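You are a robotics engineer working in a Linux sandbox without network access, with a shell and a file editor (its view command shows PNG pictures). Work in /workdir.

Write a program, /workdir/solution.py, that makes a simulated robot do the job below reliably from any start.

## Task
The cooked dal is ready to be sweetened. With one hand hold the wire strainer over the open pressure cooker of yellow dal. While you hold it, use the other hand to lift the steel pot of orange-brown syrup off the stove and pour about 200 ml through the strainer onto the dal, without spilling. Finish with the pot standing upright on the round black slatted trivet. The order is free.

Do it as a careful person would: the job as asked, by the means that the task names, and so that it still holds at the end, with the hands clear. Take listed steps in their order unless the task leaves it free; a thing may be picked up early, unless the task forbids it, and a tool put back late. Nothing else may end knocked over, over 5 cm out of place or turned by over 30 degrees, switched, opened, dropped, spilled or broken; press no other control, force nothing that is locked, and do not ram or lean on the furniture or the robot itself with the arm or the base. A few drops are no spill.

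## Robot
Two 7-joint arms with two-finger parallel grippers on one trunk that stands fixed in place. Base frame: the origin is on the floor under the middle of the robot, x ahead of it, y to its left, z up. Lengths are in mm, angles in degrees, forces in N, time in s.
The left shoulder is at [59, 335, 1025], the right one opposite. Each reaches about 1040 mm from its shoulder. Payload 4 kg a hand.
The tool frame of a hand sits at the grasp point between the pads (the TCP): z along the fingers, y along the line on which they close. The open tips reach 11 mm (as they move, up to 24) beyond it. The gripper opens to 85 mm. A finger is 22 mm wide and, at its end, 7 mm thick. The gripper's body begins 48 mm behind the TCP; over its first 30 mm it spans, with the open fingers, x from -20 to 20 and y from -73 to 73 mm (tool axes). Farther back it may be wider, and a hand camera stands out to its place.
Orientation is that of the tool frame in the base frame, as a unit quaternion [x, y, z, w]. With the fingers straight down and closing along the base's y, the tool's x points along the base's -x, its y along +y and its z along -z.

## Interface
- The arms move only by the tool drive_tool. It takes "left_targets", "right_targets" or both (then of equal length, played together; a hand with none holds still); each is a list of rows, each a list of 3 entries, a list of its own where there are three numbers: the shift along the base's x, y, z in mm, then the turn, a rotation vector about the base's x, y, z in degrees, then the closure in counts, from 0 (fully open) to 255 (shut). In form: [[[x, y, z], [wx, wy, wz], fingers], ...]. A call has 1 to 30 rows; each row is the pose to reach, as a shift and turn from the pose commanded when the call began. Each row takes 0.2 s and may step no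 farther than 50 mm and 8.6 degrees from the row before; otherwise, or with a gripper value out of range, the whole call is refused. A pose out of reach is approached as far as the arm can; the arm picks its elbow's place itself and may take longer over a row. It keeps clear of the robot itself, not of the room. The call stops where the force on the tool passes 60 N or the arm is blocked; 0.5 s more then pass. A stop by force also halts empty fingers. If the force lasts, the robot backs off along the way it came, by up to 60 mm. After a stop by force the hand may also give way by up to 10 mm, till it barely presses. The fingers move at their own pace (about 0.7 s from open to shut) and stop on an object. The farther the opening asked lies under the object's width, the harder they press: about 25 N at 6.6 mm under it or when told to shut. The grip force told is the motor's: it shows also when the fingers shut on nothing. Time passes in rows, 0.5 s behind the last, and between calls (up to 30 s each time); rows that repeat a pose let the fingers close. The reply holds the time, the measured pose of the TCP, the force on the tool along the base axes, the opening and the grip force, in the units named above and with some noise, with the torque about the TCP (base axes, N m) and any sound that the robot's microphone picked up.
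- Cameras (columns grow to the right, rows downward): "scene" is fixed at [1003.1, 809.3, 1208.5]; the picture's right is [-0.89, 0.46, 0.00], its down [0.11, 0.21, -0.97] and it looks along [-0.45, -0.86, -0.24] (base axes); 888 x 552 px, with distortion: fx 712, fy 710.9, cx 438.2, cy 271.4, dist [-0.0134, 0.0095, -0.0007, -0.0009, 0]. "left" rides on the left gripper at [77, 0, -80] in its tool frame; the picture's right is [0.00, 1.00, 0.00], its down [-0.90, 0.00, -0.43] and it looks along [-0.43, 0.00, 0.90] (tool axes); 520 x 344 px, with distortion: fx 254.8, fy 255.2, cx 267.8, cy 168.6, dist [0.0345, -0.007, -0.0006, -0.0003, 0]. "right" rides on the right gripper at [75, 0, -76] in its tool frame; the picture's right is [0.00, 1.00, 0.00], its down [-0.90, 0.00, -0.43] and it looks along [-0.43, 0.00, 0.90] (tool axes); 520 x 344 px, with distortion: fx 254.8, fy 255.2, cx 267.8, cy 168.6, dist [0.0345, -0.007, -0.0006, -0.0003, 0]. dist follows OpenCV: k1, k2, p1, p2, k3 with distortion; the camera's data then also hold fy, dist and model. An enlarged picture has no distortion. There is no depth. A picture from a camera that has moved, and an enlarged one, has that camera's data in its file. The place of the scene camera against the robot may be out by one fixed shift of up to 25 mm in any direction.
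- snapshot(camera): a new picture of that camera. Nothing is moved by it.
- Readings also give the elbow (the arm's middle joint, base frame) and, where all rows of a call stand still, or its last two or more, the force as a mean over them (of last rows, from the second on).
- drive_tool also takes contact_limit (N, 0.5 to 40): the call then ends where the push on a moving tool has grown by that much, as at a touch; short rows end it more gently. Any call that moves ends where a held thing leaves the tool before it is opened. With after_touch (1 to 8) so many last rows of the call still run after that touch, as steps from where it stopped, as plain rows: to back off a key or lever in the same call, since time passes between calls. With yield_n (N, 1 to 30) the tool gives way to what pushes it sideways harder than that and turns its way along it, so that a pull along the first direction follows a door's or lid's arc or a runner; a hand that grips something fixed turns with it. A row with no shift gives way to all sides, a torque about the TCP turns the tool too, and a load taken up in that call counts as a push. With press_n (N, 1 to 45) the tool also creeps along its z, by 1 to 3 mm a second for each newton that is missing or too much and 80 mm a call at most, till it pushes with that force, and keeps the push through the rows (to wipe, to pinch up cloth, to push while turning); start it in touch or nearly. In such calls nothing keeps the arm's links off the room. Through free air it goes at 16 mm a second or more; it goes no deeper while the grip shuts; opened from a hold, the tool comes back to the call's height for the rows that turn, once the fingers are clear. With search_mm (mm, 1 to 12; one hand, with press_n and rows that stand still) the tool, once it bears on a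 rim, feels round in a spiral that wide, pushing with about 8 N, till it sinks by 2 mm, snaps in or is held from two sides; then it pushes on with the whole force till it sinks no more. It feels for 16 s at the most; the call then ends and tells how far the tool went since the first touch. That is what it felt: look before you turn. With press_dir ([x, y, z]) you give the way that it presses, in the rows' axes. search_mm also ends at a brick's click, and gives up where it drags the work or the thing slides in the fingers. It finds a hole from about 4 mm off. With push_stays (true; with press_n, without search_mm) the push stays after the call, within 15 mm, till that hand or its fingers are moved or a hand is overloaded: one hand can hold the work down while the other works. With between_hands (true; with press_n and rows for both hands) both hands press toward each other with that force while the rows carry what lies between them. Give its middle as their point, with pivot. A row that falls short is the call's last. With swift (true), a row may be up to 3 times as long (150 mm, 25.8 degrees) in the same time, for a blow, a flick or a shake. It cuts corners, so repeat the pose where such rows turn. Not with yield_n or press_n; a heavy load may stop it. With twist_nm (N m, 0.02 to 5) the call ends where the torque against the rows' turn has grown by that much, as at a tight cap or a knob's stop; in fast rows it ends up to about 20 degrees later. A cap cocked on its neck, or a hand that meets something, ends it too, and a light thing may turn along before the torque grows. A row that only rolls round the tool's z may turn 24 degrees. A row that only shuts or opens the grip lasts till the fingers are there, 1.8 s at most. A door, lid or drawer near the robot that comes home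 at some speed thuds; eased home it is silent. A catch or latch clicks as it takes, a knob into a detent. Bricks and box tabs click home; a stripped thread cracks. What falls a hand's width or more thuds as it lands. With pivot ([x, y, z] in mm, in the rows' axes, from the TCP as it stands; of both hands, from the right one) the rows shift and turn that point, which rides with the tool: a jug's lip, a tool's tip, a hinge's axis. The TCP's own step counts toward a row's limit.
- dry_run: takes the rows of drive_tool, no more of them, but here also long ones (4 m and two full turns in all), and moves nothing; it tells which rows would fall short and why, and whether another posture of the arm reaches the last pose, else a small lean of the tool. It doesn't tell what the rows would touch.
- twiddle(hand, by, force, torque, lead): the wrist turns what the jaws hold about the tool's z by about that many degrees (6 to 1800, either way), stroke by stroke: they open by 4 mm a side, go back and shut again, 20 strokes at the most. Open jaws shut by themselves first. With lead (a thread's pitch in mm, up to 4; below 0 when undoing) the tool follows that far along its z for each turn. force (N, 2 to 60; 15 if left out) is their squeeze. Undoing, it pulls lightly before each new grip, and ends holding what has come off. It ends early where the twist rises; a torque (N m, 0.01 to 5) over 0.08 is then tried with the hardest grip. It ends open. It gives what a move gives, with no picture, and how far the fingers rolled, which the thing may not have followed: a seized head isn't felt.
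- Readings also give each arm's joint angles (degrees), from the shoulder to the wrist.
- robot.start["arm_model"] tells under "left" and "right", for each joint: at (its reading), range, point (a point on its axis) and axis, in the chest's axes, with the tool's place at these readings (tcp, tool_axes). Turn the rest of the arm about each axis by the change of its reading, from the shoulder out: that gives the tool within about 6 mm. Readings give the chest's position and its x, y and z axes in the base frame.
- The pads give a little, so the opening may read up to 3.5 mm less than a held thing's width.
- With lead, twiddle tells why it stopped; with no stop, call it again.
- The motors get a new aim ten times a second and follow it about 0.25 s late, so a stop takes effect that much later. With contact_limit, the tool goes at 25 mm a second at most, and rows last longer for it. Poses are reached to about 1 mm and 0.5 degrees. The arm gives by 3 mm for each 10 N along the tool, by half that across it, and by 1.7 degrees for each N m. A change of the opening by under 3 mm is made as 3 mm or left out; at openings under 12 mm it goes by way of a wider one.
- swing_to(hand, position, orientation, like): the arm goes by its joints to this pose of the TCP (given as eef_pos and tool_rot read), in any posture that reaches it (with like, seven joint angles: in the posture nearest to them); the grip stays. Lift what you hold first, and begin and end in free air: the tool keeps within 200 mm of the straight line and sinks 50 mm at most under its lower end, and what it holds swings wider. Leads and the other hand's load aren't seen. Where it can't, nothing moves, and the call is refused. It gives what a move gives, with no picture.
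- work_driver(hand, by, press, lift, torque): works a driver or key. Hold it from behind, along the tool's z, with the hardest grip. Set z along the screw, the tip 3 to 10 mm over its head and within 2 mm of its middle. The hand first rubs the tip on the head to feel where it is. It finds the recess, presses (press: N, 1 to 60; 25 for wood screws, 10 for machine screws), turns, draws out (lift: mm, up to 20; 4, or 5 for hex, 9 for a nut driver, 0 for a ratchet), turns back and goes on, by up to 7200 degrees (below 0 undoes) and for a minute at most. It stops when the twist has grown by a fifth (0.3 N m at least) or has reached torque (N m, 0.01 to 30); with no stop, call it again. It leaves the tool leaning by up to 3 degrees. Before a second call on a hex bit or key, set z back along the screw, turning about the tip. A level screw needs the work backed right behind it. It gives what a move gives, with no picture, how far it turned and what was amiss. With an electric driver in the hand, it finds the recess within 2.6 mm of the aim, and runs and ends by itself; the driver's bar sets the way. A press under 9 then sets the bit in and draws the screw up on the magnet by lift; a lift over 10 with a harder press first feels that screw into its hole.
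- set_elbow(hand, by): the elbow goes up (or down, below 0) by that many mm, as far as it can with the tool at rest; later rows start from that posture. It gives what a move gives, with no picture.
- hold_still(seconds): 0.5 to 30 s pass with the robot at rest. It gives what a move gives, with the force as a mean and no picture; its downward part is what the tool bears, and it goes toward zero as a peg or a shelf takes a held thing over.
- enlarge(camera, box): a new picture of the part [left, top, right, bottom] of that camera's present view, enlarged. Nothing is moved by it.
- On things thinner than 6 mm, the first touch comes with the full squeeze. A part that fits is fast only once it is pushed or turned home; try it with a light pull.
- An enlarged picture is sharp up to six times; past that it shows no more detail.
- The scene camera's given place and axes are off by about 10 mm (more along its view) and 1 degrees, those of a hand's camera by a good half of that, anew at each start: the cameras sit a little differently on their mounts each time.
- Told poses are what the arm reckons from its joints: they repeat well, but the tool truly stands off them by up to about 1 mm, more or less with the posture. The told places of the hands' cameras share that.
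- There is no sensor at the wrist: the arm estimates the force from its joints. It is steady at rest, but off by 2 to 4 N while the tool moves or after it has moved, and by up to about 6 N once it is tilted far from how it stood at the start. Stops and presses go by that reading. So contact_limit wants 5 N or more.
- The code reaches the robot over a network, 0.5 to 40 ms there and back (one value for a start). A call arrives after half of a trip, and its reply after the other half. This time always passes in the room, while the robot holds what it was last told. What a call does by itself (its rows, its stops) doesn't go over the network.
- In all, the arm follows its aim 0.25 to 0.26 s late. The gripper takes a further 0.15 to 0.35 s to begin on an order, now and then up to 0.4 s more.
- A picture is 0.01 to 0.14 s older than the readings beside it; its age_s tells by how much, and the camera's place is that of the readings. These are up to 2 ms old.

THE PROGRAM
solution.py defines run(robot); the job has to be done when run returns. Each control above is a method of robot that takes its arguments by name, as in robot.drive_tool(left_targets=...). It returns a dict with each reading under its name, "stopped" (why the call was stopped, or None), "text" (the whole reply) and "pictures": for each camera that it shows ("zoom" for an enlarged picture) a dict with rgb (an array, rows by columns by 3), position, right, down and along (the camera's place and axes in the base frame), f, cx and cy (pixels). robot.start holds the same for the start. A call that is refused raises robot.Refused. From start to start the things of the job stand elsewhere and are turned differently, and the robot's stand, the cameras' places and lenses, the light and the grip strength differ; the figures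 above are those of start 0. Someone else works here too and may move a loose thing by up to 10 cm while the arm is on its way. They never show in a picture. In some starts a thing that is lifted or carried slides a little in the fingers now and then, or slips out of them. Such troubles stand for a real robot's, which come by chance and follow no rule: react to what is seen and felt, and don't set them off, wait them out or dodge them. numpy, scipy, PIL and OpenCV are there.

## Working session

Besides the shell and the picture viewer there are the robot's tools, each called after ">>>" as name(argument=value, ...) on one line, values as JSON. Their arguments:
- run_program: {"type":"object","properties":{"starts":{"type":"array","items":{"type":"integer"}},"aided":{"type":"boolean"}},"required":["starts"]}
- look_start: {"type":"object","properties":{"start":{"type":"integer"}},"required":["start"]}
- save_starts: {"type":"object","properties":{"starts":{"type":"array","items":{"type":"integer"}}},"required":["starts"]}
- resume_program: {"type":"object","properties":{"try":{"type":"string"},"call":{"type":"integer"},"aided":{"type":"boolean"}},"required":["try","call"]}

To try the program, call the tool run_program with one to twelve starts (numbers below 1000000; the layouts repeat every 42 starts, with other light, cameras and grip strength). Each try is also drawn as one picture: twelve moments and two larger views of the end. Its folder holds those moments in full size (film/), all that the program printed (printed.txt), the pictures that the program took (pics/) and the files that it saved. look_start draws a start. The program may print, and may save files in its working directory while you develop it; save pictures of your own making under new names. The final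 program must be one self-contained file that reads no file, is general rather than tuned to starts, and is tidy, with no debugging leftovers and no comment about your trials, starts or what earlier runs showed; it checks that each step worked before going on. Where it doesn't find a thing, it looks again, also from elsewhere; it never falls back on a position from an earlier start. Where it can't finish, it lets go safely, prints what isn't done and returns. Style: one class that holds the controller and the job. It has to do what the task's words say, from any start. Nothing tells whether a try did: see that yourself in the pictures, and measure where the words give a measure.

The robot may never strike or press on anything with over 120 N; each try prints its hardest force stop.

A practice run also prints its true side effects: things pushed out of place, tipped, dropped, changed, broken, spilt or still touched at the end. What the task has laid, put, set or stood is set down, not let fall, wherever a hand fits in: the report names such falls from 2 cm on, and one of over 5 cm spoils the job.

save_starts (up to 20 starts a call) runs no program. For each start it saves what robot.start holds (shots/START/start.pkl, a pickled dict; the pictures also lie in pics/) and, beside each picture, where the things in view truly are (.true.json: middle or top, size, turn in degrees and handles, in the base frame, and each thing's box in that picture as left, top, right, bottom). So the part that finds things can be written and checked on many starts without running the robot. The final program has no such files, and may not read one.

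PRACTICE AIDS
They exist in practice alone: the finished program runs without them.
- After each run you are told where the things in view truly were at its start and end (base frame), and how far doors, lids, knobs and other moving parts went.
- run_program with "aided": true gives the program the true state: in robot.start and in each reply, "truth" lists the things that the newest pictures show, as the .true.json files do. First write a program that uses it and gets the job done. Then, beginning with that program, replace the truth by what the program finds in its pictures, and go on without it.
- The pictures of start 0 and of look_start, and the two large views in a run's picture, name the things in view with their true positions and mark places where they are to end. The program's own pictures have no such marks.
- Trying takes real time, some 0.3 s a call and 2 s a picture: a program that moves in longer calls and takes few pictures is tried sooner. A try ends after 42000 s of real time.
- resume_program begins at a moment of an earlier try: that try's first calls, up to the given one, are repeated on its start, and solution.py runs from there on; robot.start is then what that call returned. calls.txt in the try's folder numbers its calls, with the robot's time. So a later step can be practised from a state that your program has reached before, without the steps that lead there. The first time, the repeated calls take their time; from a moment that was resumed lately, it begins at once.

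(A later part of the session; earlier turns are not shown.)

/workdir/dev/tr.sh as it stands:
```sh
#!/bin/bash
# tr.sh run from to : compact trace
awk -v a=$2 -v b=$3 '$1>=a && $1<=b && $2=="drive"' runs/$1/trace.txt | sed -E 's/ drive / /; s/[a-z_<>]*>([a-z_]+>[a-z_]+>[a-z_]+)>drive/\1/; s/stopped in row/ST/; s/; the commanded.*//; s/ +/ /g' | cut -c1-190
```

>>> run_program(starts=[0,3,8,12,20,25,33,34,39,77], aided=true)

```text
start 0: the program ran to its end; ended at 209 s after 124 calls; force stops 0; side effects: syrup pot is still touched; picture: runs/020_start0/film.png
truly, at the start (base frame, mm): wire strainer middle [507.0, 272.0, 824.0], turned -95.0 degrees; steel pot middle [919.0, 50.0, 982.0], turned -90.0 degrees; pressure cooker middle [585.0, -170.0, 858.0], turned 97.0 degrees; trivet middle [695.0, 188.0, 808.0], turned -85.0 degrees
truly, at the end (base frame, mm): wire strainer middle [508.0, 273.0, 824.0], turned -95.0 degrees; steel pot middle [915.0, 49.0, 1000.0], turned -89.0 degrees; pressure cooker middle [585.0, -170.0, 858.0], turned 97.0 degrees; trivet middle [695.0, 188.0, 808.0], turned -85.0 degrees; burner head middle [919.0, 50.0, 918.0], turned -90.0 degrees; pan support middle [920.0, 48.0, 924.0], turned -90.0 degrees; burner head middle [1025.0, -175.0, 918.0], turned -90.0 degrees; pan support middle [1025.0, -176.0, 924.0], turned -90.0 degrees; pot tongs middle [864.0, 317.0, 805.0], turned -82.0 degrees; tongs arm middle [883.0, 305.0, 807.0], turned to 9.0 degrees (shut 0.0, open 32.0)
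truly, parts that move: left burner knob turns from 0 (shut) to 170 (open) degrees: 0 at the start, 0 to 0 on the way, 0 at the end; rear burner knob turns from 0 (shut) to 170 (open) degrees: 0 at the start, 0 to 0 on the way, 0 at the end; right burner knob turns from 0 (shut) to 170 (open) degrees: 0 at the start, 0 to 0 on the way, 0 at the end; tongs arm turns from 0 (shut) to 32 (open) degrees: 9 at the start, 9 to 9 on the way, 9 at the end
Trouble: the right arm cannot get to [ 463. -425. 1030.].
Trouble: the right arm was stopped in row 4 (right hand): the arm was blocked; the commanded pose is now the measured one.
Trouble: the right arm was stopped in row 5 (right hand): the arm was blocked; the commanded pose is now the measured one.
Trouble: the right arm was stopped in row 5 (right hand): the arm was blocked; the commanded pose is now the measured one.
Trouble: the right arm was stopped in row 5 (right hand): the arm was blocked; the commanded pose is now the measured one.
Trouble: the right arm was stopped in row 5 (right hand): the arm was blocked; the commanded pose is now the measured one.
Trouble: the right arm was stopped in row 5 (right hand): the arm was blocked; the commanded pose is now the measured one.
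Trouble: the right arm was stopped in row 4 (right hand): the arm was blocked; the commanded pose is now the measured one.
Trouble: the right arm was stopped in row 4 (right hand): the arm was blocked; the commanded pose is now the measured one.
Trouble: the right arm was stopped in row 4 (right hand): the arm was blocked; the commanded pose is now the measured one.
Trouble: the right arm was stopped in row 4 (right hand): the arm was blocked; the commanded pose is now the measured one.
Trouble: the right arm was stopped in row 4 (right hand): the arm was blocked; the commanded pose is now the measured one.
Trouble: the right arm was stopped in row 4 (right hand): the arm was blocked; the commanded pose is now the measured one.
lution.py", line 623, in lift_to
    self.pass_by(hand, shifted(self.tool(hand), lift * UP), pace)
    ~~~~~~~~~~~~^^^^^^^^^^^^^^^^^^^^^^^^^^^^^^^^^^^^^^^^^^^^^^^^^
  File "solution.py", line 613, in pass_by
    self.move(hand, self.within_reach(hand, goal, 240.0, 712.0), pace, 8.0)
    ~~~~~~~~~^^^^^^^^^^^^^^^^^^^^^^^^^^^^^^^^^^^^^^^^^^^^^^^^^^^^^^^^^^^^^^
  File "solution.py", line 605, in move
    self.drive(hand, paced(self.path_to(hand, goal), pace))
    ~~~~~~~~~~^^^^^^^^^^^^^^^^^^^^^^^^^^^^^^^^^^^^^^^^^^^^^
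  File "solution.py", line 588, in drive
    self.readings = self.robot.drive_tool(**{f"{hand}_targets": rows}, **limit)
                    ~~~~~~~~~~~~~~~~~~~~~^^^^^^^^^^^^^^^^^^^^^^^^^^^^^^^^^^^^^^
  File "solution.py", line 1236, in call
    if time.time()-s.t0>s.limit: raise Stop('watchdog')
                                 ^^^^^^^^^^^^^^^^^^^^^^
<run_path>.Stop: watchdog

start 3: the program ran to its end; ended at 230 s after 127 calls; force stops 0; side effects: spilled 3 ml or g; something was spilt; picture: runs/020_start3/film.png
truly, at the start (base frame, mm): wire strainer middle [478.0, 280.0, 824.0], turned 4.0 degrees; steel pot middle [819.0, -50.0, 982.0], turned -90.0 degrees; pressure cooker middle [463.0, -452.0, 858.0], turned -92.0 degrees; trivet middle [588.0, 87.0, 808.0], turned -2.0 degrees; rear burner knob middle [670.0, -275.0, 855.0], turned to 0.0 degrees (shut 0.0, open 170.0); left burner knob middle [670.0, -110.0, 855.0], turned to 0.0 degrees (shut 0.0, open 170.0)
truly, at the end (base frame, mm): wire strainer middle [477.0, 280.0, 824.0], turned 3.0 degrees; steel pot middle [573.0, 87.0, 852.0], turned -94.0 degrees; pressure cooker middle [463.0, -452.0, 858.0], turned -92.0 degrees; trivet middle [588.0, 87.0, 808.0], turned -2.0 degrees; left burner knob middle [670.0, -110.0, 855.0], turned to 0.0 degrees (shut 0.0, open 170.0); burner head middle [819.0, -50.0, 918.0], turned -90.0 degrees; pan support middle [820.0, -52.0, 924.0], turned -89.0 degrees; serving spoon middle [501.0, 597.0, 810.0], turned -91.0 degrees; pot tongs middle [764.0, 217.0, 805.0], turned -82.0 degrees; small steel bowl middle [810.0, 455.0, 819.0], turned -90.0 degrees; tongs arm middle [783.0, 205.0, 807.0], turned to 9.0 degrees (shut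 0.0, open 32.0)
truly, parts that move: rear burner knob turns from 0 (shut) to 170 (open) degrees: 0 at the start, 0 to 0 on the way, 0 at the end; left burner knob turns from 0 (shut) to 170 (open) degrees: 0 at the start, 0 to 0 on the way, 0 at the end; right burner knob turns from 0 (shut) to 170 (open) degrees: 0 at the start, 0 to 0 on the way, 0 at the end; tongs arm turns from 0 (shut) to 32 (open) degrees: 9 at the start, 9 to 9 on the way, 9 at the end
Poured about 203 ml.

start 8: the program ran to its end; ended at 306 s after 189 calls; force stops 0; side effects: syrup pot is still touched; picture: runs/020_start8/film.png
truly, at the start (base frame, mm): wire strainer middle [483.0, 244.0, 824.0], turned 86.0 degrees; steel pot middle [919.0, -50.0, 982.0], turned -90.0 degrees; pressure cooker middle [596.0, -371.0, 858.0], turned -122.0 degrees; trivet middle [674.0, 290.0, 808.0], turned -89.0 degrees
truly, at the end (base frame, mm): wire strainer middle [483.0, 245.0, 824.0], turned 86.0 degrees; steel pot middle [679.0, 290.0, 854.0], turned -67.0 degrees; pressure cooker middle [596.0, -371.0, 858.0], turned -122.0 degrees; trivet middle [674.0, 290.0, 808.0], turned -89.0 degrees; pot tongs middle [864.0, 217.0, 805.0], turned -82.0 degrees; tongs arm middle [883.0, 205.0, 807.0], turned to 9.0 degrees (shut 0.0, open 32.0); serving spoon middle [601.0, 597.0, 810.0], turned -91.0 degrees; small steel bowl middle [965.0, 335.0, 819.0], turned -90.0 degrees; left burner knob middle [770.0, -110.0, 855.0], turned to 0.0 degrees (shut 0.0, open 170.0); small steel bowl middle [910.0, 455.0, 819.0], turned -90.0 degrees; steel plate middle [820.0, 685.0, 810.0], turned -90.0 degrees; burner head middle [919.0, -50.0, 918.0], turned -90.0 degrees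; pan support middle [920.0, -53.0, 924.0], turned -90.0 degrees
truly, parts that move: rear burner knob turns from 0 (shut) to 170 (open) degrees: 0 at the start, 0 to 0 on the way, 0 at the end; left burner knob turns from 0 (shut) to 170 (open) degrees: 0 at the start, 0 to 0 on the way, 0 at the end; right burner knob turns from 0 (shut) to 170 (open) degrees: 0 at the start, 0 to 0 on the way, 0 at the end; tongs arm turns from 0 (shut) to 32 (open) degrees: 9 at the start, 9 to 9 on the way, 9 at the end
Trouble: the strainer turned in the fingers.
Trouble: the right arm cannot get to [ 468. -486. 1028.].
Trouble: the right arm was stopped in row 4 (right hand): the arm was blocked; the commanded pose is now the measured one.
Trouble: the right arm was stopped in row 4 (right hand): the arm was blocked; the commanded pose is now the measured one.
Trouble: the right arm was stopped in row 4 (right hand): the arm was blocked; the commanded pose is now the measured one.
Trouble: the right arm was stopped in row 4 (right hand): the arm was blocked; the commanded pose is now the measured one.
Trouble: the right arm was stopped in row 4 (right hand): the arm was blocked; the commanded pose is now the measured one.
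Trouble: the right arm was stopped in row 4 (right hand): the arm was blocked; the commanded pose is now the measured one.
                              ~~~~~~~~~~~~~~~^^^^^^^^^^^^^^^^^^^
  File "solution.py", line 971, in lower_onto
    return self.feel_toward(hand, self.tool_for(name, shifted(pose, -press * UP)), CREEP, 7, press + slack)
           ~~~~~~~~~~~~~~~~^^^^^^^^^^^^^^^^^^^^^^^^^^^^^^^^^^^^^^^^^^^^^^^^^^^^^^^^^^^^^^^^^^^^^^^^^^^^^^^^
  File "solution.py", line 628, in feel_toward
    self.drive(hand, paced(self.path_to(hand, goal), pace), touch=force)
    ~~~~~~~~~~^^^^^^^^^^^^^^^^^^^^^^^^^^^^^^^^^^^^^^^^^^^^^^^^^^^^^^^^^^
  File "solution.py", line 588, in drive
    self.readings = self.robot.drive_tool(**{f"{hand}_targets": rows}, **limit)
                    ~~~~~~~~~~~~~~~~~~~~~^^^^^^^^^^^^^^^^^^^^^^^^^^^^^^^^^^^^^^
  File "solution.py", line 1236, in call
    if time.time()-s.t0>s.limit: raise Stop('watchdog')
                                 ^^^^^^^^^^^^^^^^^^^^^^
<run_path>.Stop: watchdog

start 12: the program ran to its end; ended at 276 s after 150 calls; force stops 0; side effects: none; picture: runs/020_start12/film.png
truly, at the start (base frame, mm): wire strainer middle [404.0, 182.0, 824.0], turned 85.0 degrees; steel pot middle [819.0, 50.0, 982.0], turned -90.0 degrees; pressure cooker middle [544.0, -309.0, 858.0], turned -104.0 degrees; trivet middle [591.0, 182.0, 808.0], turned -152.0 degrees; left burner knob middle [670.0, -10.0, 855.0], turned to 0.0 degrees (shut 0.0, open 170.0)
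truly, at the end (base frame, mm): wire strainer middle [405.0, 183.0, 824.0], turned 85.0 degrees; steel pot middle [575.0, 196.0, 852.0], turned -102.0 degrees; pressure cooker middle [544.0, -309.0, 858.0], turned -104.0 degrees; trivet middle [591.0, 182.0, 808.0], turned -152.0 degrees; left burner knob middle [670.0, -10.0, 855.0], turned to 0.0 degrees (shut 0.0, open 170.0); burner head middle [819.0, 50.0, 918.0], turned -90.0 degrees; pan support middle [821.0, 47.0, 924.0], turned -90.0 degrees; burner head middle [925.0, -175.0, 918.0], turned -90.0 degrees; pan support middle [925.0, -176.0, 924.0], turned -90.0 degrees; burner head middle [819.0, -400.0, 918.0], turned -90.0 degrees; pan support middle [819.0, -400.0, 924.0], turned -90.0 degrees; pot tongs middle [764.0, 317.0, 805.0], turned -82.0 degrees; tongs arm middle [783.0, 305.0, 807.0], turned to 9.0 degrees (shut 0.0, open 32.0)
truly, parts that move: left burner knob turns from 0 (shut) to 170 (open) degrees: 0 at the start, 0 to 0 on the way, 0 at the end; rear burner knob turns from 0 (shut) to 170 (open) degrees: 0 at the start, 0 to 0 on the way, 0 at the end; right burner knob turns from 0 (shut) to 170 (open) degrees: 0 at the start, 0 to 0 on the way, 0 at the end; tongs arm turns from 0 (shut) to 32 (open) degrees: 9 at the start, 9 to 9 on the way, 9 at the end
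Trouble: the strainer was not between the fingers.
Poured about 197 ml.

start 20: the program ran to its end; ended at 270 s after 150 calls; force stops 0; side effects: none; picture: runs/020_start20/film.png
truly, at the start (base frame, mm): wire strainer middle [431.0, 247.0, 824.0], turned 86.0 degrees; steel pot middle [869.0, -50.0, 982.0], turned -90.0 degrees; pressure cooker middle [534.0, -442.0, 858.0], turned -122.0 degrees; trivet middle [535.0, -62.0, 808.0], turned -69.0 degrees; rear burner knob middle [720.0, -275.0, 855.0], turned to 0.0 degrees (shut 0.0, open 170.0); left burner knob middle [720.0, -110.0, 855.0], turned to 0.0 degrees (shut 0.0, open 170.0)
truly, at the end (base frame, mm): wire strainer middle [430.0, 249.0, 824.0], turned 86.0 degrees; steel pot middle [534.0, -63.0, 852.0], turned -102.0 degrees; pressure cooker middle [535.0, -441.0, 858.0], turned -121.0 degrees; trivet middle [535.0, -62.0, 808.0], turned -69.0 degrees; left burner knob middle [720.0, -110.0, 855.0], turned to 0.0 degrees (shut 0.0, open 170.0); rear burner knob middle [720.0, -275.0, 855.0], turned to 0.0 degrees (shut 0.0, open 170.0)
truly, parts that move: rear burner knob turns from 0 (shut) to 170 (open) degrees: 0 at the start, 0 to 0 on the way, 0 at the end; left burner knob turns from 0 (shut) to 170 (open) degrees: 0 at the start, 0 to 0 on the way, 0 at the end; tongs arm turns from 0 (shut) to 32 (open) degrees: 9 at the start, 9 to 9 on the way, 9 at the end; right burner knob turns from 0 (shut) to 170 (open) degrees: 0 at the start, 0 to 0 on the way, 0 at the end
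Trouble: the strainer slipped out of the fingers.
Poured about 200 ml.

start 25: the program ran to its end; ended at 268 s after 166 calls; force stops 0; side effects: syrup pot is still touched; picture: runs/020_start25/film.png
truly, at the start (base frame, mm): wire strainer middle [460.0, 82.0, 824.0], turned -90.0 degrees; steel pot middle [869.0, 0.0, 982.0], turned -90.0 degrees; pressure cooker middle [550.0, -214.0, 858.0], turned -90.0 degrees; trivet middle [642.0, 361.0, 808.0], turned -64.0 degrees
truly, at the end (base frame, mm): wire strainer middle [461.0, 81.0, 824.0], turned -90.0 degrees; steel pot middle [867.0, -2.0, 985.0], turned -92.0 degrees; pressure cooker middle [550.0, -214.0, 858.0], turned -90.0 degrees; trivet middle [642.0, 361.0, 808.0], turned -64.0 degrees; burner head middle [869.0, 0.0, 918.0], turned -90.0 degrees; pan support middle [870.0, -1.0, 924.0], turned -87.0 degrees; left burner knob middle [720.0, -60.0, 855.0], turned to 0.0 degrees (shut 0.0, open 170.0); rear burner knob middle [720.0, -225.0, 855.0], turned to 0.0 degrees (shut 0.0, open 170.0); burner head middle [975.0, -225.0, 918.0], turned -90.0 degrees; pan support middle [975.0, -226.0, 924.0], turned -90.0 degrees; pot tongs middle [814.0, 267.0, 805.0], turned -82.0 degrees; tongs arm middle [833.0, 255.0, 807.0], turned to 9.0 degrees (shut 0.0, open 32.0); right burner knob middle [720.0, -390.0, 855.0], turned to 0.0 degrees (shut 0.0, open 170.0)
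truly, parts that move: rear burner knob turns from 0 (shut) to 170 (open) degrees: 0 at the start, 0 to 0 on the way, 0 at the end; right burner knob turns from 0 (shut) to 170 (open) degrees: 0 at the start, 0 to 0 on the way, 0 at the end; left burner knob turns from 0 (shut) to 170 (open) degrees: 0 at the start, 0 to 0 on the way, 0 at the end; tongs arm turns from 0 (shut) to 32 (open) degrees: 9 at the start, 9 to 9 on the way, 9 at the end
Trouble: the left arm was stopped in row 4 (left hand): the arm was blocked (hand on the other arm); the commanded pose is now the measured one.
Trouble: the left arm was stopped in row 4 (left hand): the arm was blocked (hand on the other arm); the commanded pose is now the measured one.
Trouble: the left arm was stopped in row 4 (left hand): the arm was blocked (hand on the other arm); the commanded pose is now the measured one.
Trouble: the left arm was stopped in row 4 (left hand): the arm was blocked (hand on the other arm); the commanded pose is now the measured one.
Trouble: the left arm was stopped in row 4 (left hand): the arm was blocked (hand on the other arm); the commanded pose is now the measured one.
Trouble: the left arm was stopped in row 5 (left hand): the arm was blocked (hand on the other arm); the commanded pose is now the measured one.
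Trouble: the left arm was stopped in row 5 (left hand): the arm was blocked (hand on the other arm); the commanded pose is now the measured one.
Trouble: the left arm was stopped in row 5 (left hand): the arm was blocked (hand on the other arm); the commanded pose is now the measured one.
y", line 1091, in return_pot
    if not self.lower_onto("pot", frame(self.burner, heading), 5, 6):
           ~~~~~~~~~~~~~~~^^^^^^^^^^^^^^^^^^^^^^^^^^^^^^^^^^^^^^^^^^
  File "solution.py", line 970, in lower_onto
    self.move(hand, self.tool_for(name, shifted(pose, 12 * UP)), GENTLE)
    ~~~~~~~~~^^^^^^^^^^^^^^^^^^^^^^^^^^^^^^^^^^^^^^^^^^^^^^^^^^^^^^^^^^^
  File "solution.py", line 605, in move
    self.drive(hand, paced(self.path_to(hand, goal), pace))
    ~~~~~~~~~~^^^^^^^^^^^^^^^^^^^^^^^^^^^^^^^^^^^^^^^^^^^^^
  File "solution.py", line 588, in drive
    self.readings = self.robot.drive_tool(**{f"{hand}_targets": rows}, **limit)
                    ~~~~~~~~~~~~~~~~~~~~~^^^^^^^^^^^^^^^^^^^^^^^^^^^^^^^^^^^^^^
  File "solution.py", line 1236, in call
    if time.time()-s.t0>s.limit: raise Stop('watchdog')
                                 ^^^^^^^^^^^^^^^^^^^^^^
<run_path>.Stop: watchdog

start 33: the program ran to its end; ended at 256 s after 131 calls; force stops 0; side effects: none; picture: runs/020_start33/film.png
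truly, at the start (base frame, mm): wire strainer middle [505.0, 114.0, 824.0], turned 169.0 degrees; steel pot middle [869.0, -50.0, 982.0], turned -90.0 degrees; pressure cooker middle [601.0, -264.0, 858.0], turned -91.0 degrees; trivet middle [560.0, 305.0, 808.0], turned 161.0 degrees
truly, at the end (base frame, mm): wire strainer middle [505.0, 114.0, 824.0], turned 169.0 degrees; steel pot middle [561.0, 304.0, 852.0], turned -68.0 degrees; pressure cooker middle [601.0, -264.0, 858.0], turned -91.0 degrees; trivet middle [560.0, 305.0, 808.0], turned 161.0 degrees; serving spoon middle [551.0, 597.0, 810.0], turned -91.0 degrees; pot tongs middle [814.0, 217.0, 805.0], turned -82.0 degrees; tongs arm middle [833.0, 205.0, 807.0], turned to 9.0 degrees (shut 0.0, open 32.0); steel plate middle [770.0, 685.0, 810.0], turned -90.0 degrees
truly, parts that move: rear burner knob turns from 0 (shut) to 170 (open) degrees: 0 at the start, 0 to 0 on the way, 0 at the end; left burner knob turns from 0 (shut) to 170 (open) degrees: 0 at the start, 0 to 0 on the way, 0 at the end; tongs arm turns from 0 (shut) to 32 (open) degrees: 9 at the start, 9 to 9 on the way, 9 at the end; right burner knob turns from 0 (shut) to 170 (open) degrees: 0 at the start, 0 to 0 on the way, 0 at the end
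Poured about 197 ml.

start 34: the program ran to its end; ended at 324 s after 184 calls; force stops 0; side effects: cooker was pushed out of place; syrup pot is still touched; picture: runs/020_start34/film.png
truly, at the start (base frame, mm): wire strainer middle [484.0, 20.0, 824.0], turned 135.0 degrees; steel pot middle [869.0, 0.0, 982.0], turned -90.0 degrees; pressure cooker middle [560.0, -377.0, 858.0], turned -86.0 degrees; trivet middle [635.0, 302.0, 808.0], turned -155.0 degrees
truly, at the end (base frame, mm): wire strainer middle [486.0, 17.0, 824.0], turned 134.0 degrees; steel pot middle [872.0, 0.0, 982.0], turned -91.0 degrees; pressure cooker middle [563.0, -529.0, 858.0], turned -83.0 degrees; trivet middle [635.0, 302.0, 808.0], turned -155.0 degrees; burner head middle [869.0, 0.0, 918.0], turned -90.0 degrees; pan support middle [870.0, -2.0, 924.0], turned -90.0 degrees; left burner knob middle [720.0, -60.0, 855.0], turned to 0.0 degrees (shut 0.0, open 170.0); burner head middle [975.0, -225.0, 918.0], turned -90.0 degrees; pan support middle [975.0, -226.0, 924.0], turned -90.0 degrees; rear burner knob middle [720.0, -225.0, 855.0], turned to 0.0 degrees (shut 0.0, open 170.0); pot tongs middle [814.0, 267.0, 805.0], turned -82.0 degrees; tongs arm middle [833.0, 255.0, 807.0], turned to 9.0 degrees (shut 0.0, open 32.0); burner head middle [869.0, -450.0, 918.0], turned -90.0 degrees; pan support middle [869.0, -450.0, 924.0], turned -90.0 degrees; serving spoon middle [551.0, 647.0, 810.0], turned -91.0 degrees
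truly, parts that move: rear burner knob turns from 0 (shut) to 170 (open) degrees: 0 at the start, 0 to 0 on the way, 0 at the end; right burner knob turns from 0 (shut) to 170 (open) degrees: 0 at the start, 0 to 0 on the way, 0 at the end; left burner knob turns from 0 (shut) to 170 (open) degrees: 0 at the start, 0 to 0 on the way, 0 at the end; tongs arm turns from 0 (shut) to 32 (open) degrees: 9 at the start, 9 to 9 on the way, 9 at the end
Trouble: the strainer was not between the fingers.
Trouble: the right arm cannot get to [ 374. -467. 1030.].
Trouble: cannot see the cooker under the strainer.
Trouble: the strainer slipped out of the fingers.
Trouble: the cooker is no longer where it was.
^^^^^^^^^^^^^^
  File "solution.py", line 1281, in keep_trying
    return Job.keep_trying(s,t,times)
           ~~~~~~~~~~~~~~~^^^^^^^^^^^
  File "solution.py", line 1197, in keep_trying
    task()
    ~~~~^^
  File "solution.py", line 1278, in t
    try: task()
         ~~~~^^
  File "solution.py", line 1183, in put_away
    self.pinch_pot()
    ~~~~~~~~~~~~~~^^
  File "solution.py", line 1298, in f
    r=_f(s,*a); s.mark(f'{s.robot.n:03d}_{_n}'); return r
  File "solution.py", line 1106, in pinch_pot
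    self.lift_off("pot", 16 * UP, 25 * UP + 10 * inward)
    ~~~~~~~~~~~~~^^^^^^^^^^^^^^^^^^^^^^^^^^^^^^^^^^^^^^^
  File "solution.py", line 1316, in l2
    if name=='pot' and s.pours and s.weak: raise Stop('weak hand: no wedge with a full pot')
                                           ^^^^^^^^^^^^^^^^^^^^^^^^^^^^^^^^^^^^^^^^^^^^^^^^^
<run_path>.Stop: weak hand: no wedge with a full pot

start 39: the program ran to its end; ended at 200 s after 116 calls; force stops 0; side effects: syrup pot is still touched; something was spilt; picture: runs/020_start39/film.png
truly, at the start (base frame, mm): wire strainer middle [510.0, 132.0, 824.0], turned -90.0 degrees; steel pot middle [919.0, 50.0, 982.0], turned -90.0 degrees; pressure cooker middle [604.0, -306.0, 858.0], turned -89.0 degrees; trivet middle [681.0, 381.0, 808.0], turned -21.0 degrees
truly, at the end (base frame, mm): wire strainer middle [509.0, 134.0, 824.0], turned -91.0 degrees; steel pot middle [915.0, 49.0, 997.0], turned -90.0 degrees; pressure cooker middle [604.0, -306.0, 858.0], turned -89.0 degrees; trivet middle [681.0, 381.0, 808.0], turned -21.0 degrees; burner head middle [919.0, 50.0, 918.0], turned -90.0 degrees; pan support middle [920.0, 47.0, 924.0], turned -89.0 degrees; left burner knob middle [770.0, -10.0, 855.0], turned to 0.0 degrees (shut 0.0, open 170.0); rear burner knob middle [770.0, -175.0, 855.0], turned to 0.0 degrees (shut 0.0, open 170.0); pan support middle [1025.0, -176.0, 924.0], turned -90.0 degrees; pot tongs middle [864.0, 317.0, 805.0], turned -82.0 degrees; tongs arm middle [883.0, 305.0, 807.0], turned to 9.0 degrees (shut 0.0, open 32.0); right burner knob middle [770.0, -340.0, 855.0], turned to 0.0 degrees (shut 0.0, open 170.0)
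truly, parts that move: left burner knob turns from 0 (shut) to 170 (open) degrees: 0 at the start, 0 to 0 on the way, 0 at the end; rear burner knob turns from 0 (shut) to 170 (open) degrees: 0 at the start, 0 to 0 on the way, 0 at the end; right burner knob turns from 0 (shut) to 170 (open) degrees: 0 at the start, 0 to 0 on the way, 0 at the end; tongs arm turns from 0 (shut) to 32 (open) degrees: 9 at the start, 9 to 9 on the way, 9 at the end
Trouble: the right arm was stopped in row 3 (right hand): the arm was blocked; the commanded pose is now the measured one.
Trouble: the right arm was stopped in row 5 (right hand): the arm was blocked; the commanded pose is now the measured one.
Trouble: the right arm was stopped in row 5 (right hand): the arm was blocked; the commanded pose is now the measured one.
Trouble: the right arm was stopped in row 5 (right hand): the arm was blocked; the commanded pose is now the measured one.
Trouble: the right arm was stopped in row 5 (right hand): the arm was blocked; the commanded pose is now the measured one.
Trouble: the right arm was stopped in row 5 (right hand): the arm was blocked; the commanded pose is now the measured one.
Trouble: the right arm was stopped in row 4 (right hand): the arm was blocked; the commanded pose is now the measured one.
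Trouble: the right arm was stopped in row 4 (right hand): the arm was blocked; the commanded pose is now the measured one.
Trouble: the right arm was stopped in row 4 (right hand): the arm was blocked; the commanded pose is now the measured one.
Trouble: the right arm was stopped in row 4 (right hand): the arm was blocked; the commanded pose is now the measured one.
Trouble: the right arm was stopped in row 4 (right hand): the arm was blocked; the commanded pose is now the measured one.
lution.py", line 623, in lift_to
    self.pass_by(hand, shifted(self.tool(hand), lift * UP), pace)
    ~~~~~~~~~~~~^^^^^^^^^^^^^^^^^^^^^^^^^^^^^^^^^^^^^^^^^^^^^^^^^
  File "solution.py", line 613, in pass_by
    self.move(hand, self.within_reach(hand, goal, 240.0, 712.0), pace, 8.0)
    ~~~~~~~~~^^^^^^^^^^^^^^^^^^^^^^^^^^^^^^^^^^^^^^^^^^^^^^^^^^^^^^^^^^^^^^
  File "solution.py", line 605, in move
    self.drive(hand, paced(self.path_to(hand, goal), pace))
    ~~~~~~~~~~^^^^^^^^^^^^^^^^^^^^^^^^^^^^^^^^^^^^^^^^^^^^^
  File "solution.py", line 588, in drive
    self.readings = self.robot.drive_tool(**{f"{hand}_targets": rows}, **limit)
                    ~~~~~~~~~~~~~~~~~~~~~^^^^^^^^^^^^^^^^^^^^^^^^^^^^^^^^^^^^^^
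  File "solution.py", line 1236, in call
    if time.time()-s.t0>s.limit: raise Stop('watchdog')
                                 ^^^^^^^^^^^^^^^^^^^^^^
<run_path>.Stop: watchdog

start 77: the program ran to its end; ended at 215 s after 114 calls; force stops 0; side effects: syrup pot is still touched; picture: runs/020_start77/film.png
truly, at the start (base frame, mm): wire strainer middle [589.0, 169.0, 824.0], turned 9.0 degrees; steel pot middle [869.0, 50.0, 982.0], turned -90.0 degrees; pressure cooker middle [533.0, -259.0, 858.0], turned -101.0 degrees; trivet middle [577.0, 395.0, 808.0], turned 135.0 degrees
truly, at the end (base frame, mm): wire strainer middle [589.0, 170.0, 824.0], turned 8.0 degrees; steel pot middle [871.0, 49.0, 982.0], turned -91.0 degrees; pressure cooker middle [533.0, -259.0, 858.0], turned -101.0 degrees; trivet middle [577.0, 395.0, 808.0], turned 135.0 degrees; burner head middle [869.0, 50.0, 918.0], turned -90.0 degrees; pan support middle [870.0, 47.0, 924.0], turned -90.0 degrees; left burner knob middle [720.0, -10.0, 855.0], turned to 0.0 degrees (shut 0.0, open 170.0); rear burner knob middle [720.0, -175.0, 855.0], turned to 0.0 degrees (shut 0.0, open 170.0); burner head middle [975.0, -175.0, 918.0], turned -90.0 degrees; pan support middle [975.0, -176.0, 924.0], turned -90.0 degrees; pot tongs middle [814.0, 317.0, 805.0], turned -82.0 degrees; tongs arm middle [833.0, 305.0, 807.0], turned to 9.0 degrees (shut 0.0, open 32.0); burner head middle [869.0, -400.0, 918.0], turned -90.0 degrees; pan support middle [869.0, -400.0, 924.0], turned -90.0 degrees
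truly, parts that move: rear burner knob turns from 0 (shut) to 170 (open) degrees: 0 at the start, 0 to 0 on the way, 0 at the end; right burner knob turns from 0 (shut) to 170 (open) degrees: 0 at the start, 0 to 0 on the way, 0 at the end; left burner knob turns from 0 (shut) to 170 (open) degrees: 0 at the start, 0 to 0 on the way, 0 at the end; tongs arm turns from 0 (shut) to 32 (open) degrees: 9 at the start, 9 to 9 on the way, 9 at the end
Trouble: the right arm cannot get to [ 428. -402. 1029.].
^^^^^^^^^^^^^^
  File "solution.py", line 1281, in keep_trying
    return Job.keep_trying(s,t,times)
           ~~~~~~~~~~~~~~~^^^^^^^^^^^
  File "solution.py", line 1197, in keep_trying
    task()
    ~~~~^^
  File "solution.py", line 1278, in t
    try: task()
         ~~~~^^
  File "solution.py", line 1183, in put_away
    self.pinch_pot()
    ~~~~~~~~~~~~~~^^
  File "solution.py", line 1298, in f
    r=_f(s,*a); s.mark(f'{s.robot.n:03d}_{_n}'); return r
  File "solution.py", line 1106, in pinch_pot
    self.lift_off("pot", 16 * UP, 25 * UP + 10 * inward)
    ~~~~~~~~~~~~~^^^^^^^^^^^^^^^^^^^^^^^^^^^^^^^^^^^^^^^
  File "solution.py", line 1316, in l2
    if name=='pot' and s.pours and s.weak: raise Stop('weak hand: no wedge with a full pot')
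                                           ^^^^^^^^^^^^^^^^^^^^^^^^^^^^^^^^^^^^^^^^^^^^^^^^^
<run_path>.Stop: weak hand: no wedge with a full pot
```

```bash
cd /workdir && cat runs/020_start0/log.txt | cut -c1-200 | head -40; dev/tr.sh 020_start0 50 90
```

```text
[15 t28 r50] cal | pot err [-1.2 -0.8  1.4] yaw 0 tilt 0.1/0
[15 t28 r50] gauge 485
[17 t31 r57] find | cook err [-0.7  0.9  1.1] yaw -0 tilt 0.0/0
[29 t56 r110] cal | stra err [-1.4  0.7 -0.4] yaw 1 tilt 0.0/0
[32 t61 r119] find | triv err [ 0.6  0.6 -1.4] yaw 0 tilt 0.0/0
[32 t61 r119] MARK 032_survey
[36 t69 r132] still True 0.88 | stra err [-2.4  1.5 -0.3] yaw 1 tilt 0.0/0
[39 t72 r139] still True 0.89 | stra err [-2.9  2.6 -0.3] yaw 1 tilt 0.0/0
[42 t76 r145] seat q0.90 slip[0.5 2.4] 3.3mm [-0.4  2.3] w13.5 g24 | stra err [0.4 1.8 2.9] yaw -1 tilt 2.2/0
[42 t76 r145] MARK 042_take_strainer
[42 t76 r145] plan heading 60 handle 100
[48 t97 r194] still True 1.00 | pot err [-2.5  0.3  0.5] yaw 0 tilt 0.1/0
[51 t100 r202] still True 0.85 | pot err [-2.8  0.1  0.1] yaw 0 tilt 0.1/0
[54 t106 r220] seat q0.09 slip[0.9 0.6] 1.3mm [ 0.3 -0.5] w72.3 g24 | pot err [-1.9  0.1 -0.8] yaw 0 tilt 0.4/0
[54 t106 r220] MARK 054_clamp_pot
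[54 t106 r220] plan heading 60 handle 100
[59 t115 r398] TROUBLE f>line_up>stand_back>carry_over>travel>pass_by>move the right arm cannot get to [ 463. -425. 1030.]
[59 t115 r399] plan heading 60 handle 100
[62 t124 r632] seat q0.21 slip[2.6 0.6] 1.4mm [-0.7  1.1] w72.8 g24 | pot err [-0.4 -0.2 -2. ] yaw 0 tilt 1.3/1
[63 t124 r641] seat q0.98 slip[0.6 2.7] 7.0mm [-0.1 -5. ] w13.5 g25 | stra err [  0.8  -1.9 -20.1] yaw -1 tilt 5.0/6
[65 t128 r709] seat q0.90 slip[0.6 5.9] 4.5mm [-0.1 -3.3] w14.0 g25 | stra err [  1.3   0.  -12.9] yaw -1 tilt 3.2/4
[65 t128 r709] still True 0.70 | cook err [1.1 3.  0.8] yaw -0 tilt 0.0/0
[66 t130 r715] MARK 066_line_up
[67 t130 r717] seat q0.87 slip[2.2 2.1] 2.7mm [1.3 1.4] w72.8 g23 | pot err [-1.5  0.2 -4.6] yaw 0 tilt 2.4/1
[68 t130 r718] seat q0.84 slip[0.7 5.9] 0.2mm [-0. -0.] w14.0 g24 | stra err [ 1.7  0.9 -4.5] yaw -0 tilt 0.5/2
[70 t132 r727] seat q0.85 slip[2.2 1.7] 0.7mm [-0.5 -0.2] w72.8 g23 | pot err [-2.2 -1.9 -4.1] yaw 0 tilt 0.6/2
[71 t132 r732] seat q0.83 slip[0.7 5.9] 0.1mm [-0.1  0. ] w14.0 g25 | stra err [ 2.1  0.2 -4.7] yaw 0 tilt 0.5/2
[72 t132 r732] dry every row is in reach
[75 t136 r744] seat q0.84 slip[0.8 5.9] 0.1mm [-0. -0.] w14.0 g25 | stra err [ 2.1  0.2 -4.7] yaw 0 tilt 0.5/2
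[79 t149 r778] seat q0.98 slip[0.8 8.4] 3.5mm [-0.  -2.5] w14.0 g25 | stra err [ -1.7   0.8 -11.3] yaw -0 tilt 2.4/4
[81 t151 r784] seat q1.00 slip[ 0.9 13.7] 7.4mm [-0.  -5.3] w14.0 g24 | stra err [ -2.    1.  -19.5] yaw 0 tilt 5.1/6
[87 t161 r803] MARK 087_return_strainer
[89 t163 r810] seat q-0.19 slip[2.1 2.7] 1.4mm [0.7 0.8] w72.8 g24 | pot err [-0.8 -0.7 -5. ] yaw 0 tilt 1.2/1
[91 t173 r868] TROUBLE clear_hands>f>return_pot>carry_over>travel>pass_by>move>drive the right arm was stopped in row 4 (right hand): the arm was blocked; the commanded pose is now the measured one
[92 t173 r870] seat q-0.02 slip[3.2 1.2] 2.3mm [-0.6 -1.4] w73.3 g23 | pot err [-2.3  1.9 -5.4] yaw 0 tilt 2.0/2
[93 t175 r876] TROUBLE clear_hands>f>return_pot>carry_over>lift_to>pass_by>move>drive the right arm was stopped in row 5 (right hand): the arm was blocked; the commanded pose is now the measured one
[94 t175 r878] seat q-0.01 slip[3.2 1.1] 0.1mm [ 0.  -0.1] w72.8 g23 | pot err [ -0.3   2.8 -10.9] yaw 0 tilt 4.4/5
[95 t177 r884] TROUBLE clear_hands>f>return_pot>carry_over>lift_to>pass_by>move>drive the right arm was stopped in row 5 (right hand): the arm was blocked; the commanded pose is now the measured one
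[96 t177 r889] seat q0.27 slip[3.2 1.1] 0.1mm [-0.1  0.1] w72.8 g23 | pot err [  1.5   2.5 -15.7] yaw 0 tilt 6.8/7
[97 t179 r895] TROUBLE clear_hands>f>return_pot>carry_over>lift_to>pass_by>move>drive the right arm was stopped in row 5 (right hand): the arm was blocked; the commanded pose is now the measured one
50 r clamp_pot>take>feel_toward n6 t100.2 real4.3 p[856.3 44. 981.5] q[ 49 65 28 73 136 39 -83] w85.3 g0.0 F[-1.3 -6. 5.2] 
52 r sweeten>f>clamp_pot>take>set_fingers n4 t103.4 real9.3 p[856.3 44. 981. ] q[ 49 65 28 73 136 38 -82] w72.3 g24.2 F[ 0.3 -5.1 5.2] 
53 r f>clamp_pot>l2>lift_off>drive n6 t105.9 real6.4 p[ 856.9 44.4 1007. ] q[ 49 63 28 73 135 36 -80] w72.3 g23.9 F[-2.1 -4.6 -5.3] 
55 l travel>pass_by>move n5 t107.7 real4.9 p[ 567.6 256. 1000.4] q[ 14 28 21 81 -24 73 -89] w13.5 g24.1 F[-0.2 0.2 -1.6] 
56 r lift_to>pass_by>move n4 t109.0 real3.2 p[ 856. 44.2 1030.5] q[ 49 60 29 74 135 35 -78] w72.3 g23.6 F[-1.4 -6.5 -5. ] 
57 r travel>pass_by>move n27 t113.0 real129.6 p[ 765.2 -65.2 1030.8] q[ 6 48 -24 107 175 62 -70] w72.0 g24.2 F[-2.4 -4.2 -4.8] 
58 r travel>pass_by>move n22 t113.9 real13.3 p[ 763.2 -67.3 1032.4] q[ -2 52 -37 107 175 62 -59] w72.0 g23.6 F[-2.7 -7.7 -3.1] 
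59 r travel>pass_by>move n21 t115.4 real27.1 p[ 758.1 -73.4 1032.5] q[-18 70 -69 108 175 65 -26] w72.0 g23.1 F[-0.9 -4.3 -4.6] 
60 l travel>pass_by>move n7 t117.6 real50.4 p[567.1 176.8 999.6] q[ 22 29 20 79 -23 72 -98] w13.5 g24.5 F[ 0.8 0.9 -1.2] 
61 r travel>pass_by>move n21 t123.5 real176.1 p[ 463.8 -426.1 1029.4] q[-94 72 -70 106 154 -56 27] w72.8 g23.6 F[-2.2 -3.5 -3.9] 
64 l line_up>pass_by>move n16 t127.6 real66.2 p[ 567. -143.2 1000.3] q[ 44 47 17 46 -26 76 -130] w14.0 g24.8 F[0.1 0.8 0.2] 
66 l f>line_up>move n7 t129.6 real5.7 p[ 567.4 -144.1 950.1] q[ 43 47 15 57 -29 65 -125] w14.0 g24.1 F[-0.4 -1.1 0.2] 
69 r sweeten>dry>move n6 t131.6 real5.7 p[ 501. -360.4 1016.8] q[-87 77 -72 112 148 -43 34] w72.8 g23.3 F[-3.3 -3.1 -4. ] 
73 r lift_to>pass_by>move n4 t133.3 real3.5 p[ 501.2 -360.5 1031. ] q[-87 75 -73 112 148 -43 33] w72.8 g23.3 F[-2.6 -6.8 -5. ] 
74 r travel>pass_by>move n6 t135.8 real6.3 p[ 463.8 -421.4 1031.1] q[-94 73 -70 107 153 -56 28] w72.8 g23.3 F[-2.3 -2.9 -4.4] 
76 l lift_to>pass_by>move n6 t137.6 real4.0 p[ 568.1 -143.5 1008.3] q[ 43 46 16 49 -28 74 -129] w14.0 g24.7 F[ 0.1 -0.6 -1.1] 
77 l travel>pass_by>move n30 t144.1 real14.9 p[ 525. 88.7 1007.3] q[ 24 49 -3 42 -2 110 -15] w14.0 g24.6 F[-0.4 -1.7 -0.8] 
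78 l travel>pass_by>move n22 t149.1 real13.7 p[ 505.4 250.6 1006.9] q[ 13 26 -16 85 27 79 58] w14.0 g25.3 F[ 0.8 -1.9 -0.2] 
80 l return_strainer>pass_by>move n8 t151.3 real5.1 p[505.5 251.4 894.6] q[ 16 34 -13 95 33 65 48] w14.0 g24.3 F[-1.7 -1.7 0.1] 
82 l return_strainer>lower_onto>move n4 t152.7 real2.9 p[505.8 251.3 866.1] q[ 21 39 -11 95 37 65 43] w14.0 g25.5 F[-0.7 -0.6 1.2] 
83 l return_strainer>lower_onto>feel_toward n5 t154.3 real4.4 p[506.3 250.6 856.7] q[ 21 40 -10 96 37 64 41] w14.0 g25.7 F[ 1.3 -1.8 4.2] 
84 l clear_hands>f>return_strainer>let_go>set_fingers n4 t156.0 real3.3 p[505.6 251.1 854.8] q[ 21 40 -10 96 37 63 41] w55.6 g0.0 F[-1.4 -0.9 0.8] 
85 l let_go>pass_by>move n8 t158.1 real3.9 p[502.5 220.1 912.2] q[ 23 36 -12 90 34 72 44] w55.6 g0.1 F[-1.4 -0.2 -2.1] 
86 l lift_to>pass_by>move n5 t159.7 real2.8 p[ 502. 219.7 1089.7] q[ 23 27 -14 71 31 97 58] w55.6 g0.0 F[-1.1 0. -1.5] 
87 l clear_hands>f>return_strainer>rise>set_fingers n1 t160.8 real2.0 p[ 502.2 219.6 1089.5] q[ 23 27 -14 71 31 97 58] w85.3 g0.1 F[-1.6 0.5 -1.6] 
88 l travel>pass_by>move n8 t162.9 real5.5 p[ 445.4 439.3 1130. ] q[-16 12 0 77 0 91 63] w85.3 g0.0 F[-1.4 -2.2 -0.6] 
90 r travel>pass_by>move n27 t171.0 real17.0 p[ 860. 44. 1018.9] q[ 19 65 -32 71 -29 -60 138] w73.3 g23.5 F[-0.3 -5.4 -4.4] 
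```

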